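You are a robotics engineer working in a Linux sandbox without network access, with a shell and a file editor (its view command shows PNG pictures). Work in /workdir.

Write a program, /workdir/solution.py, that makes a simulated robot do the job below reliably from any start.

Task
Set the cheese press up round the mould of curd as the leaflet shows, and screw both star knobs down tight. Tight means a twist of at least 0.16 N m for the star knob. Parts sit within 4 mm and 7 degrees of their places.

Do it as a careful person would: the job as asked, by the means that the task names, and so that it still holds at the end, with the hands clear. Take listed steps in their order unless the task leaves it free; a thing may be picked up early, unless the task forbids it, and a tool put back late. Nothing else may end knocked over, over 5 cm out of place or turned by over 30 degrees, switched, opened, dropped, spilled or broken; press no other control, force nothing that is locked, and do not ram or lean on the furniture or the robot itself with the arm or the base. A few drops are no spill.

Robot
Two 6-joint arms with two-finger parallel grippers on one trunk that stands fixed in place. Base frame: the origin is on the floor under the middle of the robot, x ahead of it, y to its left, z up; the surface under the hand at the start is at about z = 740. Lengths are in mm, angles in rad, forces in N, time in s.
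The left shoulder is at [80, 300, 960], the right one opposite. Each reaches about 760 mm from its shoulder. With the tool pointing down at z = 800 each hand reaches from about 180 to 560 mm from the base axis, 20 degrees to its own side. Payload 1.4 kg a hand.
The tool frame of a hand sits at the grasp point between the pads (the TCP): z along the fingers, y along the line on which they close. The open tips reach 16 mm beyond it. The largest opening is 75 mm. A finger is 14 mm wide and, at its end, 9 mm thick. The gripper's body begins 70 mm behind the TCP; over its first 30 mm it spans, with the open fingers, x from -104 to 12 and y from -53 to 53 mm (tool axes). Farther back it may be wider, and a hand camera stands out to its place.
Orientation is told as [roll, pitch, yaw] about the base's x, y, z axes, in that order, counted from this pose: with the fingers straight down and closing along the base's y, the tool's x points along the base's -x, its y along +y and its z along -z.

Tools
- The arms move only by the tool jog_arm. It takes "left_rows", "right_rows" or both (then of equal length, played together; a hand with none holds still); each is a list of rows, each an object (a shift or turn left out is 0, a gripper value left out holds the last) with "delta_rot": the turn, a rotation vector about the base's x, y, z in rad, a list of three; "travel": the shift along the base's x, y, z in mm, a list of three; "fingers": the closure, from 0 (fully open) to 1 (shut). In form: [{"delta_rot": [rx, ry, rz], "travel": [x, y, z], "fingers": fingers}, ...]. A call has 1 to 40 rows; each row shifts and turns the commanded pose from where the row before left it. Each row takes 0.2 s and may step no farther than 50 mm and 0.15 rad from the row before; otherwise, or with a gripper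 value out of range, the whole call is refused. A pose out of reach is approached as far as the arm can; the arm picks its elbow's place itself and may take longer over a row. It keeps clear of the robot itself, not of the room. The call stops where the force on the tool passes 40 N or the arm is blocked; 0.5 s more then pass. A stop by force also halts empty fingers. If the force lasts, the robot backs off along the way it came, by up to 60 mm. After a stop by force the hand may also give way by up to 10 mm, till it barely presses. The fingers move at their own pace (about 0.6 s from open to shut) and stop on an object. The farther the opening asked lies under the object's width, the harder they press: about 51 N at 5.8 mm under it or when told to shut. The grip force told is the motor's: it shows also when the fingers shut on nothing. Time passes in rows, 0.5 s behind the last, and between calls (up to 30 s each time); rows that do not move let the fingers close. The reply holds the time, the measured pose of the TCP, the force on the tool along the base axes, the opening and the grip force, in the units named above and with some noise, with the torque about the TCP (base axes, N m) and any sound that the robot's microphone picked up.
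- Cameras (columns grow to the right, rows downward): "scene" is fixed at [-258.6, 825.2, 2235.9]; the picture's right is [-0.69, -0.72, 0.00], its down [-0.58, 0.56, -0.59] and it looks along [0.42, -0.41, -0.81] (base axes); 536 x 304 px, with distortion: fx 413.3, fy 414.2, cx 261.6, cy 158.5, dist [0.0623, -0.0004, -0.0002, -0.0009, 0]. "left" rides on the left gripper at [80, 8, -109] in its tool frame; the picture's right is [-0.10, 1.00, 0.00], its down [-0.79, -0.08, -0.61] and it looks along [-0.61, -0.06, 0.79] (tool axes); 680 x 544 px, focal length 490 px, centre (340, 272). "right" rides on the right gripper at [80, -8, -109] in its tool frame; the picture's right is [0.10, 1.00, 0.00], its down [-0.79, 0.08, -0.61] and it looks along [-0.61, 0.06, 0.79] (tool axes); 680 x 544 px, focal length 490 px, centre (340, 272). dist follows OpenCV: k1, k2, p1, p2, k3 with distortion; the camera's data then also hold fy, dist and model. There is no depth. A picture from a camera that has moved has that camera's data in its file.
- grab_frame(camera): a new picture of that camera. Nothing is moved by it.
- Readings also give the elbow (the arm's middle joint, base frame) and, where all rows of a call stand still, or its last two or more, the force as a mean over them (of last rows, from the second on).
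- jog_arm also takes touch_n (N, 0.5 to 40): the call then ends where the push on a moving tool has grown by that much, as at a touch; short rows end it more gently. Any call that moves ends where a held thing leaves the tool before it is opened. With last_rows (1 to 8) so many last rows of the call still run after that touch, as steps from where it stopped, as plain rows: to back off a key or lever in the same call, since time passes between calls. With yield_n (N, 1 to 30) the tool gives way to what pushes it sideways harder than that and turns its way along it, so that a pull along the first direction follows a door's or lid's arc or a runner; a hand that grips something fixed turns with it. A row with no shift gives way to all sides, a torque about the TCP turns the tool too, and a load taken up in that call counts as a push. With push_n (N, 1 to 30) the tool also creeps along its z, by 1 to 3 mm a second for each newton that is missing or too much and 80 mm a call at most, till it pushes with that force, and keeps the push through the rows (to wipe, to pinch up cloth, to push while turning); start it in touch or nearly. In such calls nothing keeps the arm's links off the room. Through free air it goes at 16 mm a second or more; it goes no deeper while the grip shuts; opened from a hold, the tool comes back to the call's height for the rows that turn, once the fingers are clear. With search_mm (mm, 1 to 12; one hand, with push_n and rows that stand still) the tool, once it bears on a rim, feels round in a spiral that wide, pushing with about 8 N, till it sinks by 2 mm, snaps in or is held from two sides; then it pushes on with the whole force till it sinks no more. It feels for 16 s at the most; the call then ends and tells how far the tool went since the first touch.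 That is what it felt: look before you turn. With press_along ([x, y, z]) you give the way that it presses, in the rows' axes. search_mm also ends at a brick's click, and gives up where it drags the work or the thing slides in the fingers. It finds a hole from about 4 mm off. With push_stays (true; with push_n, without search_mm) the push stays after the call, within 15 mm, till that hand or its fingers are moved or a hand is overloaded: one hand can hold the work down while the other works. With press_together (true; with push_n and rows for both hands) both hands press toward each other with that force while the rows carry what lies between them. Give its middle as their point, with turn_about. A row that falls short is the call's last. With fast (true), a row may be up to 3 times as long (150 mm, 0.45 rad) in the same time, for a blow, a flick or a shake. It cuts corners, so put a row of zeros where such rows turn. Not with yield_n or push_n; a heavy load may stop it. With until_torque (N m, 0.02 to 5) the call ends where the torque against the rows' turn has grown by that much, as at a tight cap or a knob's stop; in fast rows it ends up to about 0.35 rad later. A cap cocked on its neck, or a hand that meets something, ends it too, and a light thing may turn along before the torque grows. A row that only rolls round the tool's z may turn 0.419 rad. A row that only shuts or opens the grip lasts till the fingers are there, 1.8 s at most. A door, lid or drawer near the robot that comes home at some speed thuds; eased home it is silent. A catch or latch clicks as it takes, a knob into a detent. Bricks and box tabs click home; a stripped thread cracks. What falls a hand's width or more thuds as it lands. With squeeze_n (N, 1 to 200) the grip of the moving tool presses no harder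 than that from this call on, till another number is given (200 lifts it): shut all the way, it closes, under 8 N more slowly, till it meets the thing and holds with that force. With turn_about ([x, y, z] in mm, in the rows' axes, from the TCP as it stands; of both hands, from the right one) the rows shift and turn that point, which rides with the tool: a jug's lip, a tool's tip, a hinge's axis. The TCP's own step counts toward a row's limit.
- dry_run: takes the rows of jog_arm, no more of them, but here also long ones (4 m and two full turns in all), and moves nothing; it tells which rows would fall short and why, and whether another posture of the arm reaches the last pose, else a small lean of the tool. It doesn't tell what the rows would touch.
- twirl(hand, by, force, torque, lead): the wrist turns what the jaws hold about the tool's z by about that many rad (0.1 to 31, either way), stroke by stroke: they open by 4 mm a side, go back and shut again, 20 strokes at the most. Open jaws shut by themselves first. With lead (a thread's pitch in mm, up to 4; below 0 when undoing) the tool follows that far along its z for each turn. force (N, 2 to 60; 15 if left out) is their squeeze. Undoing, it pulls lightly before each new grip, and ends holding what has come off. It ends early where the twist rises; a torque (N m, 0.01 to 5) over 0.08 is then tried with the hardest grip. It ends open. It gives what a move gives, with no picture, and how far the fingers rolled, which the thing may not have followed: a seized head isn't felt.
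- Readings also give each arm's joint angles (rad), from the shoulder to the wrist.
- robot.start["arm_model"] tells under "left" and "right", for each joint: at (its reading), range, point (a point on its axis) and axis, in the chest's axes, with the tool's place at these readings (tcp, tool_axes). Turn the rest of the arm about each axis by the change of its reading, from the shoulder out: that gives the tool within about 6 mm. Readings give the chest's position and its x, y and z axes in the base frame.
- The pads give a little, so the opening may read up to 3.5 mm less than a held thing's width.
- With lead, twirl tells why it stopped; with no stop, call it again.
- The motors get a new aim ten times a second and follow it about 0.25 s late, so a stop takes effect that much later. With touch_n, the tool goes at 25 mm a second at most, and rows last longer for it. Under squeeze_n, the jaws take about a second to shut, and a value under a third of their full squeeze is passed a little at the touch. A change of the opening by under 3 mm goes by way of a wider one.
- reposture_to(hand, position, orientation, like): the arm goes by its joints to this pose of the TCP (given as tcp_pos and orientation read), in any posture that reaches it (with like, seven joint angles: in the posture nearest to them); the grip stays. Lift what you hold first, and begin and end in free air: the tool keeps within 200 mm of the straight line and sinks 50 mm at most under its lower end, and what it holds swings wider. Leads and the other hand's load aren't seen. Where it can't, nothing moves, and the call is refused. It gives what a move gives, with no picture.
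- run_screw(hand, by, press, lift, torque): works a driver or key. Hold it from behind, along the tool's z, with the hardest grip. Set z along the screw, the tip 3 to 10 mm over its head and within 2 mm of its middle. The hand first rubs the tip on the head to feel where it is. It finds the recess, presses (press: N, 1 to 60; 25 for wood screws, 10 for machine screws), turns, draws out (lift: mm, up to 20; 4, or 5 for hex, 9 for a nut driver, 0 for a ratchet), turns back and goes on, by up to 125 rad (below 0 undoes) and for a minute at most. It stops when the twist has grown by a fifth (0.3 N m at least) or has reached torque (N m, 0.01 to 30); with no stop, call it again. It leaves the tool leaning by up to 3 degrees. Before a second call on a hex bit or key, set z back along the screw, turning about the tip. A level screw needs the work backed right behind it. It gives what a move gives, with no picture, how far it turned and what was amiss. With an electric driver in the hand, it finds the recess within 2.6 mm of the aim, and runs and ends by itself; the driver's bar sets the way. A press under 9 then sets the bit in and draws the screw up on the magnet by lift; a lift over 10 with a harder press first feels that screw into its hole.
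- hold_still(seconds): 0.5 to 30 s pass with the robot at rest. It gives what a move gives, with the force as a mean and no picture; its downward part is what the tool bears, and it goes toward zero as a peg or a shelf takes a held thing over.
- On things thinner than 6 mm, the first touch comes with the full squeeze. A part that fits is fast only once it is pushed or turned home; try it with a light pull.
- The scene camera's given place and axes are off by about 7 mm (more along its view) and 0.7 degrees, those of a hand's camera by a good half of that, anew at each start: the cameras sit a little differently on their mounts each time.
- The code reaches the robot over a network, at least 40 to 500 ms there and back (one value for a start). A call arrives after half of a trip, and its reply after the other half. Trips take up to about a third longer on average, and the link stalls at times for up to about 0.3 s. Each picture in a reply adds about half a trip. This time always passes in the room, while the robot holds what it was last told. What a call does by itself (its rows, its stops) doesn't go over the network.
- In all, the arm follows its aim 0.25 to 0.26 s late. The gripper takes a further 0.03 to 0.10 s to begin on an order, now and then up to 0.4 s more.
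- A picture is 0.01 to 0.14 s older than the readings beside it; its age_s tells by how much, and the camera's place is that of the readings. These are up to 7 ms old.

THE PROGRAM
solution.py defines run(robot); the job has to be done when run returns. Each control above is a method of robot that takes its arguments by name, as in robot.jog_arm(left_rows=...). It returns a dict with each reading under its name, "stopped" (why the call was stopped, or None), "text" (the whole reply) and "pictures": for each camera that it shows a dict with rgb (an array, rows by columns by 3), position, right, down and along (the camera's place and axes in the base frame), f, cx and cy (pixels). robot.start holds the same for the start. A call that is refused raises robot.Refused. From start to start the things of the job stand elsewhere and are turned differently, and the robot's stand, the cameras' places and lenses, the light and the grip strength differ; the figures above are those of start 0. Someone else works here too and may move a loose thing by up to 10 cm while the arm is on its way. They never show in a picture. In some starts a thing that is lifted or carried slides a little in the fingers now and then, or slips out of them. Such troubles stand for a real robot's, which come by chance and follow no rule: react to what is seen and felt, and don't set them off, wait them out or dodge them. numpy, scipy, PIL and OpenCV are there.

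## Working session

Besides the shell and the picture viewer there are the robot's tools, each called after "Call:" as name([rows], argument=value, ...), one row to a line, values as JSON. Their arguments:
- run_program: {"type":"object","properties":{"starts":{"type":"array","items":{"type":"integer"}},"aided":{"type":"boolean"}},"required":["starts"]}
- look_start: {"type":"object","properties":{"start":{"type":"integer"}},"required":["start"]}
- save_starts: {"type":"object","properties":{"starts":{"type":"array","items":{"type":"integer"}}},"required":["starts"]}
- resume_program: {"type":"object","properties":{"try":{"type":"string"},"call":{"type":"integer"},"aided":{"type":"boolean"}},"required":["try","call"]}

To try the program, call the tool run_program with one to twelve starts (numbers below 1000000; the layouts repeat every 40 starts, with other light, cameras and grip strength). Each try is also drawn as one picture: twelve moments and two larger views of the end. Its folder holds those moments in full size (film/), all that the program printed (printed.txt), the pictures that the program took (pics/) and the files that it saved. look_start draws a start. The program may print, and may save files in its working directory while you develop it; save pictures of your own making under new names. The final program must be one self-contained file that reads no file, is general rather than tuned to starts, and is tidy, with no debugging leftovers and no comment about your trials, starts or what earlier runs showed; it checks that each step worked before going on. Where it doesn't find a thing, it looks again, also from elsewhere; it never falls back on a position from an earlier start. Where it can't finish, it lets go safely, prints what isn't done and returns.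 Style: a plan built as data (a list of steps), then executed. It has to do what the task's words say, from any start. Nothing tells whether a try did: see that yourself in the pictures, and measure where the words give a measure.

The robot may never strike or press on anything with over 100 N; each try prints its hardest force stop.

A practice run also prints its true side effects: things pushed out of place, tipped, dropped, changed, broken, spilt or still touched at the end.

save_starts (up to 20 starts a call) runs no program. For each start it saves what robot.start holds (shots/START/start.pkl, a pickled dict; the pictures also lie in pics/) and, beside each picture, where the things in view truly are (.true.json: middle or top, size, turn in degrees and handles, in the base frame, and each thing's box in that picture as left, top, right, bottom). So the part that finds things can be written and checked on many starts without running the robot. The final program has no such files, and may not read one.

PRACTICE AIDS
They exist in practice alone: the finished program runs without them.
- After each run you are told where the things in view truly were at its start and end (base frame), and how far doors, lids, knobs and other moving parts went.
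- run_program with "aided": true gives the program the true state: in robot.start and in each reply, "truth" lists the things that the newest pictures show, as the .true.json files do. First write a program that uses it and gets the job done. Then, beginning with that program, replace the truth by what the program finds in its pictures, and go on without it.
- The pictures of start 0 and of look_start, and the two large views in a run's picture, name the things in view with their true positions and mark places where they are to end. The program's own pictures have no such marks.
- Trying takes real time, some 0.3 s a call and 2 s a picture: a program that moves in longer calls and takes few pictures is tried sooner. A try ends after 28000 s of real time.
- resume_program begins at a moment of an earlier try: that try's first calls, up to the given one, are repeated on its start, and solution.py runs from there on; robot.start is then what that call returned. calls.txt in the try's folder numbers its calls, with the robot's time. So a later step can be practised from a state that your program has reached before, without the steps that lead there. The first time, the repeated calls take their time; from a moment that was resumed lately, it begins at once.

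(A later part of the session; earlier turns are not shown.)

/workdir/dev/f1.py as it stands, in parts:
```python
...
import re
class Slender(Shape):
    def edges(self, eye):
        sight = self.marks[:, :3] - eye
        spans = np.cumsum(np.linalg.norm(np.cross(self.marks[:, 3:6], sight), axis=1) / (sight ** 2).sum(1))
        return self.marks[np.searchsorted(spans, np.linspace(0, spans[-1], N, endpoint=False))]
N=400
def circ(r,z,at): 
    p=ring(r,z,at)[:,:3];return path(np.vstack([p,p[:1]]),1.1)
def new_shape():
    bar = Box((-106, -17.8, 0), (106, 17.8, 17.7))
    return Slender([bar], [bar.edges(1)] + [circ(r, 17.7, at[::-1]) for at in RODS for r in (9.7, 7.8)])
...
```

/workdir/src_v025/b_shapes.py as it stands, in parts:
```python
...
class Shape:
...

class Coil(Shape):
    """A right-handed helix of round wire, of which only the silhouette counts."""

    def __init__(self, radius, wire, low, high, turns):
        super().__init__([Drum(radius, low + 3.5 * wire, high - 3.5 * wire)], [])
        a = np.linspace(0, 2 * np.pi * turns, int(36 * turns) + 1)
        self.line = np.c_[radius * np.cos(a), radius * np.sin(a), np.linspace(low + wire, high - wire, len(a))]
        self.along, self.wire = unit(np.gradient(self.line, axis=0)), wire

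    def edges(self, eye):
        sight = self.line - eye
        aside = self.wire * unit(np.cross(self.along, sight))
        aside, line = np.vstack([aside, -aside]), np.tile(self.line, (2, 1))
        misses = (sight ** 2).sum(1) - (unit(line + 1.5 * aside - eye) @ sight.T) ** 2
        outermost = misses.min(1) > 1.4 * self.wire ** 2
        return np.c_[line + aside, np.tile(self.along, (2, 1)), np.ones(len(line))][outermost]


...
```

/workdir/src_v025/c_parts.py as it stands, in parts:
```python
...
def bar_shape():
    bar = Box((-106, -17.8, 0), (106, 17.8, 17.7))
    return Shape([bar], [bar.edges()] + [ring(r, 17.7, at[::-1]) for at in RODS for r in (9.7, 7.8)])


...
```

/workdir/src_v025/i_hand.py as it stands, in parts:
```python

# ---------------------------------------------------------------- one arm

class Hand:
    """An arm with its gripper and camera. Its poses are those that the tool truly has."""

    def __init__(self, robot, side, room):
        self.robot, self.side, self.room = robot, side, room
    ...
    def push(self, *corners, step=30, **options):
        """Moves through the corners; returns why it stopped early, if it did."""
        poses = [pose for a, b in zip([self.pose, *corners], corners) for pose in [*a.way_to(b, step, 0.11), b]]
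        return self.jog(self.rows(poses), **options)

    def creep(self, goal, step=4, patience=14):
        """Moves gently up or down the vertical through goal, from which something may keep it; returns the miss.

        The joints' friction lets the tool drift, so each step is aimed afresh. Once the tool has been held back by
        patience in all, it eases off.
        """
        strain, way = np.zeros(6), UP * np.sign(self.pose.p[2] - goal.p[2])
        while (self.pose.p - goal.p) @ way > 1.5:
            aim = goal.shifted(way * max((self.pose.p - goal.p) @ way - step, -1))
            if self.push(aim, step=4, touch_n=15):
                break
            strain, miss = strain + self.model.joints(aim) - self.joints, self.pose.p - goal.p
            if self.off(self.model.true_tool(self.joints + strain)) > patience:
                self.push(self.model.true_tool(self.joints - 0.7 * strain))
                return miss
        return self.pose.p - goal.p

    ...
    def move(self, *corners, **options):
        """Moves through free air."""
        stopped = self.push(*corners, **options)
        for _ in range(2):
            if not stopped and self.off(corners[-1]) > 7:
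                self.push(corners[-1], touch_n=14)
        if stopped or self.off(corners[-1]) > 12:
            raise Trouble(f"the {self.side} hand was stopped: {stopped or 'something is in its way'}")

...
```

```bash
cd /workdir; export OMP_NUM_THREADS=1; python - <<'E'
from dev.ed import sub
sub('src/b_shapes.py',('''class Coil(Shape):''','''class Slender(Shape):
    """A long shape, much foreshortened from close by, whose samples are spread evenly as the eye sees them."""

    def edges(self, eye):
        sight = self.marks[:, :3] - eye
        spans = np.cumsum(np.linalg.norm(np.cross(self.marks[:, 3:6], sight), axis=1) / (sight ** 2).sum(1))
        return self.marks[np.searchsorted(spans, np.linspace(0, spans[-1], 360, endpoint=False))]


class Coil(Shape):'''))
sub('src/c_parts.py',('return Shape([bar], [bar.edges()] +','return Slender([bar], [bar.edges(2)] +'))
E
python - <<'E'
import glob,re
for f in sorted(glob.glob('/workdir/runs/02[245]_*/lines.txt')):
    L=open(f).read().split('\n');part=''
    for i,l in enumerate(L):
        if ' plan ' in l: part=l.split()[2]
        if 'changed by as much' in l:
            print(f[14:26],part,l[:l.index('w ')+6][:125],'CREEP' if 'creep' in L[i+1] else '')
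E
cd dev; python f1.py 024_start12 025_start14 025_start152 2>&1 | cut -c1-160
```

```text
022_start108 star [332]   mv r 1 [452.  81. 999.] err [  0.6  -0.5 -19.3] [-0.3  0.5 -0.4] F [0.4, 1.6, 0.8] w 39.5 CREEP
022_start111 star [434]   mv l 1 [552.  88. 988.] err [  0.2  -0.1 -19.7] [ 1.4  1.  -0.9] F [4.0, -1.1, 3.1] w 40.2 CREEP
022_start111 star [478]   mv r 1 [549. -93. 991.] err [ -0.    0.1 -19.6] [-0.   1.1 -1. ] F [2.8, 1.9, 2.5] w 39.2 CREEP
024_start125 star [369]   mv r 1 [448.  82. 994.] err [ -1.    1.3 -19.2] [-0.5  1.1 -1. ] F [1.3, 2.6, 2.9] w 39.0 CREEP
024_start131 mould [94]   mv r 1 [581.  87. 824.] err [-11.4  -1.4 -13.1] [-2.6  2.7  0.5] F [-1.3, -0.7, -1.4] w 6.6  
024_start131 mould [95]   mv r 1 [581.  87. 824.] err [-10.6  -0.5 -13.6] [-2.3  2.8  0.4] F [-1.9, -0.9, -0.6] w 6.6  
024_start131 star [364]   mv r 1 [449. -17. 995.] err [ -0.2   0.2 -19.9] [ 0.1  0.4 -0.9] F [-5.9, -6.9, -3.2] w 40.3 CREEP
024_start133 star [392]   mv r 1 [548. -43. 992.] err [ -0.4   1.  -19.7] [ 0.2  1.7 -0.8] F [1.2, 0.8, 0.9] w 40.4 CREEP
024_start143 star [377]   mv r 1 [401. 131. 993.] err [ -0.4   0.3 -20. ] [-0.3  0.6 -0.3] F [0.7, 2.1, 1.7] w 40.5 CREEP
025_start137 star [331]   mv r 1 [452. 133. 988.] err [ 0.5 -0.2 -4.7] [-0.4  0.8 -0.1] F [-2.1, -1.0, -1.6] w 40.2 
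025_start137 star [363]   mv r 1 [449. 132. 994.] err [ -0.8   1.1 -19.7] [-0.5  1.4 -1. ] F [-0.7, -2.5, -0.4] w 39.2 CREEP
025_start138 mould [85]   mv l 1 [744. 169. 843.] err [-11.   3. -25.] [1.1 3.8 0.1] F [-0.8, 0.1, -0.3] w 5.8  
025_start138 mould [90]   mv l 1 [743. 169. 815.] err [ 0.7 -1.3  2.9] [ 0.1 -0.4  0.2] F [4.5, -0.6, 1.1] w 5.7  CREEP
025_start138 mould [105]   mv l 1 [743. 171. 844.] err [ -8.3   0.5 -24.6] [1.  3.3 0.1] F [1.2, -0.3, -0.4] w 5.6  
025_start138 mould [108]   mv l 1 [743. 171. 832.] err [ -6.3   2.6 -13.4] [1.  2.2 0.2] F [0.2, -1.3, 0.5] w 5.5  
025_start138 mould [145]   mv l 1 [523. -80. 876.] err [ -8.    6.8 -19. ] [1.8 2.9 0.3] F [2.8, -0.9, -1.7] w 4.8  CREEP
025_start138 mould [148]   mv l 1 [523. -78. 875.] err [ -8.6   6.2 -14.3] [1.8 2.9 0.1] F [0.9, -0.9, -3.2] w 4.8  
025_start138 mould [149]   mv l 1 [523. -78. 875.] err [-10.3   4.8 -21.1] [ 1.7  3.5 -0.2] F [-4.6, 3.8, -3.2] w 4.7  
025_start138 mould [174]   mv r 1 [542. 187. 846.] err [ -4.9  -5.8 -24.4] [-1.8  2.3 -0.3] F [0.1, 0.6, 0.0] w 6.1  
025_start138 mould [177]   mv r 1 [542. 187. 832.] err [ -5.2  -4.7 -11.4] [-1.3  1.9  0. ] F [-0.6, -0.5, 0.3] w 6.1  
025_start139 whey [53]   mv r 1 [272. 268. 794.] err [ 0.9 -2.9 -2.3] [-0.6  0.6 -0.1] F [3.6, 10.3, -3.3] w 3.6  
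025_start142 star [341]   mv r 1 [502.  79. 971.] err [-0.9 -1.2  4.7] [ 0.3  0.3 -0.1] F [1.0, -0.1, -0.7] w 38.9 CREEP
025_start146 mould [83]   mv l 1 [469.  68. 873.] err [-2.6  2.8 -7.7] [ 3.2  2.6 -0.7] F [-8.6, 6.8, -3.9] w 4.9  
025_start146 mould [84]   mv l 1 [469.  68. 873.] err [ -8.2   4.3 -17.8] [ 3.1  4.2 -0.6] F [-1.6, 1.8, -3.2] w 4.9  
025_start146 collar [425]   mv r 1 [496. 127. 983.] err [ -3.   -2.6 -11.3] [-1.3  1.3  0.1] F [-1.5, -0.8, -1.2] w 27.4 
025_start149 bar [187]   mv r 1 [503. -46. 896.] err [-1.3  0.2 37.6] [4.4 0.  0.7] F [-1.0, 0.1, 0.8] w 35.4 CREEP
025_start150 star [359]   mv r 1 [504.  78. 985.] err [ 3.1 -1.4  1.1] [-0.3  0.8 -0.5] F [-4.5, -3.5, -2.8] w 39.0 CREEP
025_start150 star [361]   mv r 1 [503.  80. 984.] err [ 2.4 -2.  -3.3] [-0.6  0.9 -0.3] F [-2.7, -1.8, -2.1] w 39.0 CREEP
025_start150 star [367]   mv r 1 [502.  80. 975.] err [-0.4 -0.3 -0.8] [ 0.   0.4 -0.2] F [-3.5, -1.7, -2.4] w 39.0 CREEP
025_start150 star [369]   mv r 1 [496.  83. 994.] err [  1.6  -1.5 -19.2] [-0.   0.4 -0.6] F [5.4, 8.1, 3.5] w 39.0 CREEP
025_start152 mould [89]   mv l 1 [673. 124. 845.] err [-14.7   3.  -23.9] [0.9 4.6 0.1] F [-2.0, 0.7, -1.1] w 5.2  
025_start152 mould [90]   mv l 1 [673. 124. 845.] err [-11.2   3.2 -24.4] [0.8 4.2 0.1] F [-1.5, 0.0, -0.2] w 5.2  
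025_start152 mould [92]   mv l 1 [673. 123. 831.] err [ -6.6   1.2 -12.4] [0.3 2.2 0.1] F [-1.3, 0.0, -1.3] w 5.2  
025_start152 bar [223]   mv r 1 [ 504. -146.  893.] err [-1.5  1.1 38.8] [ 3.8 -0.7 -0.5] F [0.1, 0.3, 1.3] w 35.4 CREEP
025_start152 bar [269]   mv r 1 [ 501. -144.  892.] err [ 0.4  0.3 37.4] [ 2.5 -2.1  0.2] F [-0.5, 0.0, 0.2] w 35.4 CREEP
025_start152 star [466]   mv r 1 [498.  34. 993.] err [  0.1   0.4 -19.5] [-0.   1.6 -1.1] F [-0.6, -0.6, -0.1] w 40.3 CREEP
025_start158 mould [125]   mv l 1 [667. 145. 843.] err [-15.4   0.9 -23.2] [-0.1  4.9 -0.5] F [-2.6, 0.7, -0.8] w 5.1  
025_start158 mould [126]   mv l 1 [667. 145. 843.] err [-12.6  -0.1 -24.6] [ 0.1  2.9 -0.4] F [10.4, -2.9, -0.8] w 5.1  
025_start158 mould [128]   mv l 1 [667. 146. 830.] err [ -8.5   0.2 -14.3] [-0.2  2.1 -0.1] F [0.2, -0.5, 0.4] w 5.1  
024_start122 166  right tilt 42 at (-85, 0, 14) cos
    old -1.9 y-1.4,-0.0 z+1.0,+0.2 (0.75) | -2.0 y-1.3,-0.2 z+1.1,+0.2 (0.79) | -1.9 y-1.3,-0.2 z+1.1,+0.2 (0.78) | -1.9 y-1.4,-0.3 z+1.1,+0.1 (0.77)
    new -1.9 y-1.4,-0.0 z+1.0,+0.2 (0.74) | -2.0 y-1.3,-0.2 z+1.1,+0.2 (0.78) | -2.0 y-1.4,-0.2 z+1.1,+0.2 (0.78) | -2.0 y-1.4,-0.4 z+1.1,+0.1 (0.75)
024_start124 166 [159] plan bar [331.4 -55.7 740.1]
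    old -1.4 y-0.3,-0.1 z+1.3,-1.9 (0.79) | -1.2 y-0.3,-0.1 z+1.3,-2.1 (0.84) | -1.2 y-0.3,-0.1 z+1.3,-2.1 (0.83) | -1.2 y-0.3,+0.1 z+1.4,-0.2 (0.82)
    new -1.4 y-0.3,-0.1 z+1.3,-2.0 (0.78) | -1.2 y-0.3,+0.1 z+1.4,-0.0 (0.84) | -1.2 y-0.3,+0.1 z+1.4,-0.1 (0.83) | -1.1 y-0.3,+0.1 z+1.4,-0.2 (0.83)
024_start125 176  left tilt 35 at (-85, 0, 14) cost
    old +0.7 y-2.1,+0.2 z+0.2,+0.3 (0.84) | +0.8 y-2.3,+0.2 z+0.1,+0.3 (0.86) | +0.8 y-2.2,+0.2 z+0.1,+0.3 (0.87) | +0.8 y-2.0,+0.2 z-0.0,+0.3 (0.83)
    new +0.7 y-2.1,+0.2 z+0.2,+0.2 (0.84) | +0.7 y-2.3,+0.2 z+0.1,+0.3 (0.86) | +0.7 y-2.2,+0.2 z+0.1,+0.2 (0.87) | +0.8 y-2.0,+0.2 z-0.0,+0.3 (0.83)
024_start127 181  16s
    old +0.8 y-1.1,+0.6 z+0.2,+0.8 (0.82) | +1.1 y-0.4,+0.6 z+0.1,+0.9 (0.85)
    new +0.8 y-0.6,+0.6 z+0.0,+0.8 (0.81) | +1.1 y-0.6,+0.6 z-0.4,+0.9 (0.85)
024_start127 204  left tilt 60 at (-85, 0, 14) cost
    old +0.1 y-0.4,+0.4 z-4.5,-0.5 (0.97) | +0.2 y-0.3,+0.4 z-4.6,-0.5 (0.97) | +0.2 y-0.2,+0.4 z-4.6,-0.5 (0.97) | +0.2 y-0.2,+0.5 z-4.6,-0.5 (0.95)
    new +0.1 y-0.4,+0.4 z-0.5,-0.1 (0.97) | +0.1 y-0.3,+0.4 z-1.2,-0.2 (0.97) | +0.2 y-0.2,+0.4 z-4.6,-0.5 (0.97) | +0.2 y-0.2,+0.4 z-4.6,-0.5 (0.96)
024_start128 173  11s
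    old -0.2 y+0.3,-0.7 z-1.5,+0.2 (0.75) | +0.1 y-0.4,-0.8 z+0.3,+0.5 (0.75)
    new -0.1 y+0.4,-0.7 z-2.1,+0.5 (0.76) | +0.1 y+0.4,-0.7 z-1.9,+0.4 (0.79)
024_start128 189  left tilt 47 at (-85, 0, 14) cost
    old +0.9 y-0.4,+0.1 z+1.1,-0.3 (0.73) | +1.1 y-0.5,+0.1 z+1.1,-0.3 (0.72) | +1.3 y-0.6,+0.0 z+1.1,-0.3 (0.72) | +1.6 y-0.6,-0.0 z+1.2,-0.2 (0.74)
    new +0.9 y-0.3,+0.1 z+1.1,-0.3 (0.72) | +1.1 y-0.1,+0.1 z+1.1,-0.3 (0.70) | +1.4 y-0.1,+0.1 z+1.1,-0.2 (0.71) | +1.3 y+0.1,+0.1 z+1.2,-0.3 (0.70)
025_start142 167  left tilt 42 at (-85, 0, 14) cost
    old +1.2 y+0.3,-0.9 z-0.1,+0.4 (0.83) | +1.2 y+0.1,-0.9 z-0.2,+0.4 (0.84) | +1.2 y-0.1,-0.9 z-0.2,+0.3 (0.84) | +1.2 y-0.0,-0.9 z-0.3,+0.3 (0.84)
    new +1.2 y+0.3,-0.9 z-0.1,+0.4 (0.84) | +1.2 y+0.2,-0.9 z-0.2,+0.4 (0.82) | +1.2 y-0.2,-0.9 z-0.2,+0.3 (0.86) | +1.2 y-0.2,-0.9 z-0.6,+0.3 (0.85)
025_start144 176  right tilt 42 at (-85, 0, 14) cos
    old -0.4 y-1.2,+0.2 z+0.4,+0.1 (0.59) | -1.1 y-1.2,+0.1 z+0.8,+0.2 (0.68) | -0.9 y-1.3,-0.1 z+0.7,+0.2 (0.69) | -0.8 y-1.3,-0.2 z+0.7,+0.2 (0.69)
    new +0.2 y-1.1,+0.0 z+0.2,+0.1 (0.57) | -0.8 y-1.3,-0.1 z+0.7,+0.1 (0.68) | -1.2 y-1.3,-0.1 z+0.8,+0.2 (0.68) | -0.8 y-1.3,-0.1 z+0.6,+0.2 (0.68)
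025_start146 212  left tilt 47 at (-85, 0, 14) cost
    old +3.9 y-0.5,-0.6 z+0.6,+0.7 (0.73) | +3.8 y-0.7,-0.6 z+0.4,+0.7 (0.69) | +3.8 y-0.7,-0.6 z+0.4,+0.7 (0.71) | +4.0 y-0.4,-0.7 z+0.4,+0.7 (0.70)
    new +3.9 y-0.2,-0.6 z+0.8,+0.7 (0.71) | +3.9 y-0.5,-0.6 z+0.4,+0.7 (0.68) | +4.1 y-0.6,-0.7 z+0.4,+0.8 (0.73) | +4.3 y-0.4,-0.7 z+0.4,+0.8 (0.70)
025_start146 305  left tilt 42 at (-85, 0, 14) cost
    old +3.1 y-0.0,-0.4 z-0.2,+0.5 (0.74) | +3.1 y-0.0,-0.3 z-0.3,+0.6 (0.78) | +3.0 y+0.0,-0.3 z-0.3,+0.6 (0.78) | +3.2 y-0.0,-0.3 z-0.4,+0.6 (0.73)
    new +3.1 y-0.0,-0.4 z-0.3,+0.5 (0.73) | +3.0 y+0.1,-0.3 z-0.3,+0.6 (0.78) | +3.0 y+0.1,-0.3 z-0.3,+0.5 (0.78) | +3.1 y+0.0,-0.3 z-0.4,+0.6 (0.74)
025_start149 171  right tilt 47 at (-85, 0, 14) cos
    old -0.7 y-0.2,+0.2 z+0.1,+0.6 (0.87) | -0.5 y-0.2,+0.4 z-0.0,+0.5 (0.86) | -0.5 y-0.2,+0.4 z-0.0,+0.6 (0.86) | -0.5 y-0.2,+0.3 z-0.1,+0.6 (0.85)
    new -0.8 y-0.2,+0.5 z+0.1,+0.7 (0.85) | -0.9 y-0.2,+0.4 z+0.1,+0.5 (0.85) | -0.8 y-0.2,+0.3 z+0.1,+0.5 (0.85) | -0.7 y-0.2,+0.3 z-0.0,+0.6 (0.86)
025_start152 211  right tilt 47 at (-85, 0, 14) cos
    old -0.9 y+0.3,-0.6 z+0.1,+0.3 (0.84) | -0.7 y+0.4,-0.2 z+0.0,+0.1 (0.81) | -0.7 y+0.4,-0.0 z+0.0,+0.2 (0.83) | -0.8 y+0.4,+0.1 z+0.0,+0.2 (0.81)
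    new -0.9 y+0.3,-0.4 z+0.1,+0.3 (0.85) | -0.7 y+0.4,-0.1 z+0.0,+0.1 (0.81) | -0.7 y+0.4,+0.1 z+0.0,+0.3 (0.83) | -0.8 y+0.4,+0.2 z+0.0,+0.2 (0.80)
025_start152 303  right tilt 42 at (-85, 0, 14) cos
    old -0.4 y+0.5,+0.4 z+0.4,+0.3 (0.81) | -1.1 y+0.5,+0.4 z+0.4,+0.4 (0.80) | -0.6 y+0.5,-0.0 z+0.4,-0.4 (0.82) | -0.7 y+0.5,+0.5 z+0.5,+0.2 (0.80)
    new -0.4 y+0.5,+0.4 z+0.4,+0.4 (0.80) | -1.1 y+0.5,+0.4 z+0.4,+0.4 (0.81) | -0.5 y+0.5,+0.3 z+0.4,+0.3 (0.82) | -0.7 y+0.5,+0.5 z+0.5,+0.2 (0.83)
```

```bash
cd /workdir; export OMP_NUM_THREADS=1; python - <<'E'
from dev.ed import sub
sub('src/i_hand.py',('if self.push(aim, step=4, touch_n=15):','if self.push(aim, step=4, touch_n=TOUCH):'),
('self.push(corners[-1], touch_n=14)','self.push(corners[-1], touch_n=TOUCH)'),
('''# ---------------------------------------------------------------- one arm

''','''# ---------------------------------------------------------------- one arm

TOUCH = 28  # a rise in the force that the joints' friction alone does not give


'''))
E
grep -H TROUBLE runs/02[45]_*/lines.txt | grep -v "in its way" | cut -c6-140; echo; awk -F'[][]' -v a=505 -v b=615 '$2>=a && $2<=b' runs/025_start146/lines.txt | grep -vE "  mv" | cut -c1-170 | head -90
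```

```text
024_start124/lines.txt:[282] TROUBLE the collar slipped out of the right hand
024_start124/lines.txt:[283] TROUBLE the right hand was stopped: stopped in row 1 (right hand): the held thing left the tool; the comma
024_start127/lines.txt:[319] TROUBLE the collar is not where it was
024_start131/lines.txt:[92] TROUBLE the mould has slid in the fingers
024_start133/lines.txt:[98] TROUBLE the follower is not where it was
024_start136/lines.txt:[74] TROUBLE the mould is not where it was
024_start143/lines.txt:[77] TROUBLE the mould is not where it was
024_start153/lines.txt:[55] TROUBLE the fingers missed the whey tray
024_start153/lines.txt:[357] TROUBLE the star knob is not where it was
024_start153/lines.txt:[370] TROUBLE the star knob has slid in the fingers
025_start138/lines.txt:[198] TROUBLE the mould is not where it was
025_start146/lines.txt:[289] TROUBLE the bar does not go in
025_start146/lines.txt:[588] TROUBLE the knob does not catch the thread
025_start149/lines.txt:[345] TROUBLE the star knob has slid in the fingers
025_start150/lines.txt:[49] TROUBLE the whey tray is not where it was
025_start150/lines.txt:[307] TROUBLE the collar slipped out of the right hand
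025_start152/lines.txt:[74] TROUBLE the mould is not where it was
025_start152/lines.txt:[286] TROUBLE the bar does not go in

[505]  match star knob [ 517.6 -323.2  742.1] y10.4 l0.0 shift [-0.4 -1.8 -0.3] sc 0.87 fill 0.59 n89
[507]  match star knob [ 518.1 -323.2  741.6] y10.7 l0.0 shift [ 0.5 -0.  -0.5] sc 0.86 fill 0.51 n90
[509]   open r 0 -> 40.4 54.9 
[511]  load shift [-0.4 -0.   0.6] turn [ 0.1 -0.1 -0.1] sc 0.76 fill 0.61 n90 
[513]  load shift [-0.1 -0.2  0.1] turn [ 0.1 -0.  -0. ] sc 0.76 fill 0.67 n90 
[513]  assembly [ 1.3  0.  -0. ] 0.58 n468
[516]  creep 3 steps [-0.3 -0.4 -3. ] then [-0.3 -0.4 -3. ]
[517]  load shift [ 0.2 -0.1 -0.2] turn [0. 0. 0.] sc 0.80 fill 0.63 n90 
[517]  assembly [ 1.1  0.8 -0.2] 0.61 n508
[517] lined star knob (0, 0) [-0.2 -1.4  3.2] tilt 42 head 67
[522]  creep 5 steps [ 1.5  0.8 10.4] then [ 1.8  0.9 10.4]
[523]   sweep r turn 12 err [ 0.1 -2.   3.3] yaw -8/-8 F [-1.4, -1.6, 0.3] T [0.01, -0.02, 0.03] w 40.4 
[527]  creep 4 steps [-0.2 -0.1  2.8] then [-0.2 -0.1  2.8]
[530]  load shift [ 0.1 -0.   0. ] turn [ 0.   0.  -0.1] sc 0.79 fill 0.67 n90 
[530]  assembly [ 1.1  0.3 -0.5] 0.62 n482
[533]  creep 3 steps [ 0.2 -0.8 -5.1] then [ 0.2 -0.8 -5.1]
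[534]  load shift [ 0.6  0.  -0.4] turn [0.  2.1 0. ] sc 0.79 fill 0.62 n90 
[534]  assembly [1.  0.5 0. ] 0.65 n508
[536]  creep 1 steps [-0.5 -0.3 -0.3] then [-0.5 -0.3 -0.3]
[537]  load shift [-0.1  0.   0.1] turn [0.  0.1 0. ] sc 0.79 fill 0.66 n90 
[537]  assembly [ 1.5  0.2 -0.2] 0.61 n494
[537] lined star knob (-2.5, 0) [-1.   0.2  5.9] tilt 42 head 67
[542]  creep 5 steps [-0.4  0.9 11.4] then [ 0.3 -0.5 12.3]
[543]   sweep r turn 12 err [-0.8  0.1  2.4] yaw -7/-8 F [-2.7, -1.5, -0.8] T [0.05, -0.02, 0.01] w 40.3 
[545]  creep 2 steps [ 0.4  0.6 -0.6] then [ 0.4  0.6 -0.6]
[548]  load shift [ 1.5  0.3 -0.9] turn [-0.5  4.7  0.2] sc 0.75 fill 0.65 n91 
[548]  assembly [ 1.1  0.1 -0.3] 0.59 n467
[549]  creep 1 steps [ 0.3 -1.2 -0. ] then [ 0.3 -1.2 -0. ]
[550]  load shift [-0.1  0.1  0.1] turn [-0. -0.  0.] sc 0.77 fill 0.65 n91 
[550]  assembly [1.8 1.1 0.1] 0.60 n496
[550] lined star knob (3, 0) [-0.4 -1.9  5.6] tilt 42 head 67
[555]  creep 5 steps [1.  1.9 9.8] then [ 1.3  1.6 10.8]
[556]   sweep r turn 12 err [0.3 0.4 2.6] yaw -8/-8 F [-3.0, -3.7, -1.9] T [0.02, -0.07, 0.09] w 40.3 
[558]  creep 2 steps [-0.3  0.4  1.7] then [-0.3  0.4  1.7]
[561]  load shift [0.1 0.1 0. ] turn [0. 0. 0.] sc 0.76 fill 0.64 n90 
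[561]  assembly [ 1.4  0.4 -0.2] 0.62 n470
[563]  creep 2 steps [ 0.5  0.7 -1. ] then [ 0.5  0.7 -1. ]
[564]  load shift [-0.   0.1  0. ] turn [-0.   0.   0.1] sc 0.74 fill 0.64 n90 
[564]  assembly [0.3 0.9 0.2] 0.62 n500
[564] lined star knob (0, 3) [1.6 0.2 4.6] tilt 42 head 67
[569]  creep 5 steps [1.4 0.3 9.6] then [1.3 0.  9.8]
[570]   sweep r turn 12 err [ 1.1 -0.4  3.4] yaw -8/-8 F [-1.0, -1.4, -0.1] T [0.07, -0.02, 0.05] w 40.3 
[572]  creep 2 steps [  0.1  -1.9 -12.2] then [ -3.   -2.9 -16.9]
[575]  load shift [0.  0.  0.2] turn [ 0.1 -0.2 -0.1] sc 0.74 fill 0.66 n90 
[575]  assembly [ 1.5  0.5 -0. ] 0.58 n482
[577]  creep 2 steps [0.3 0.3 1.3] then [0.3 0.3 1.3]
[578]  load shift [-0. -0.  0.] turn [ 0. -0. -0.] sc 0.72 fill 0.66 n90 
[578]  assembly [ 0.7  1.  -0.3] 0.59 n506
[578] lined star knob (0, -3) [ 1.2 -0.1  7.6] tilt 42 head 67
[584]  creep 6 steps [0.5 0.8 9.8] then [ 1.3  0.9 10.3]
[585]   sweep r turn 12 err [ 2.6 -1.4  3.3] yaw -8/-7 F [-0.3, -1.0, 0.9] T [0.06, -0.01, 0.01] w 40.1 
[587]  creep 2 steps [ -4.8  -2.3 -11.2] then [ -8.1  -3.1 -14.7]
[588] TROUBLE the knob does not catch the thread
[590]  load shift [ 0.2 -0.  -0.2] turn [-0.1  0.1  0. ] sc 0.74 fill 0.58 n90 
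[592]  creep 2 steps [0.8 0.5 1.3] then [0.8 0.5 1.3]
[593]   open r 56.0 -> 56.0 0.0 
[596]   open r 75 -> 74.9 0.1 
[597]  scan 0s knob(519,-321)~2
[597] plan star knob [ 518.6 -320.6  740.8] y8.5 l0.0 right tilt 47 at (4, 0, 19) cost 1.1 yaw -4>30 direct 1s
[599]   open r 62 -> 62.0 0.1 
[600]  match star knob [ 517.6 -322.5  741.6] y9.4 l0.0 shift [-0.9 -1.9  0.8] sc 0.88 fill 0.59 n89
[602]  match star knob [ 518.3 -323.   741. ] y9.3 l0.0 shift [ 0.7 -0.5 -0.6] sc 0.83 fill 0.41 n91
[605]   open r 0 -> 40.1 54.8 
[608]  load shift [-0.6  0.   0.1] turn [-0.  -0.2  0.1] sc 0.74 fill 0.49 n90 
[610]  load shift [ 0. -0.  0.] turn [ 0.1  0.  -0. ] sc 0.74 fill 0.62 n90 
[610]  assembly [ 1.3 -0.1 -0.1] 0.60 n513
[613]  creep 3 steps [-0.3 -0.5 -2.8] then [-0.3 -0.5 -2.8]
[614]  load shift [ 0. -0. -0.] turn [ 0. -0. -0.] sc 0.75 fill 0.58 n90 
[614]  assembly [0.4 0.7 0.1] 0.63 n551
[614] lined star knob (0, 0) [ 0.6 -1.3  3. ] tilt 47 head 60
```

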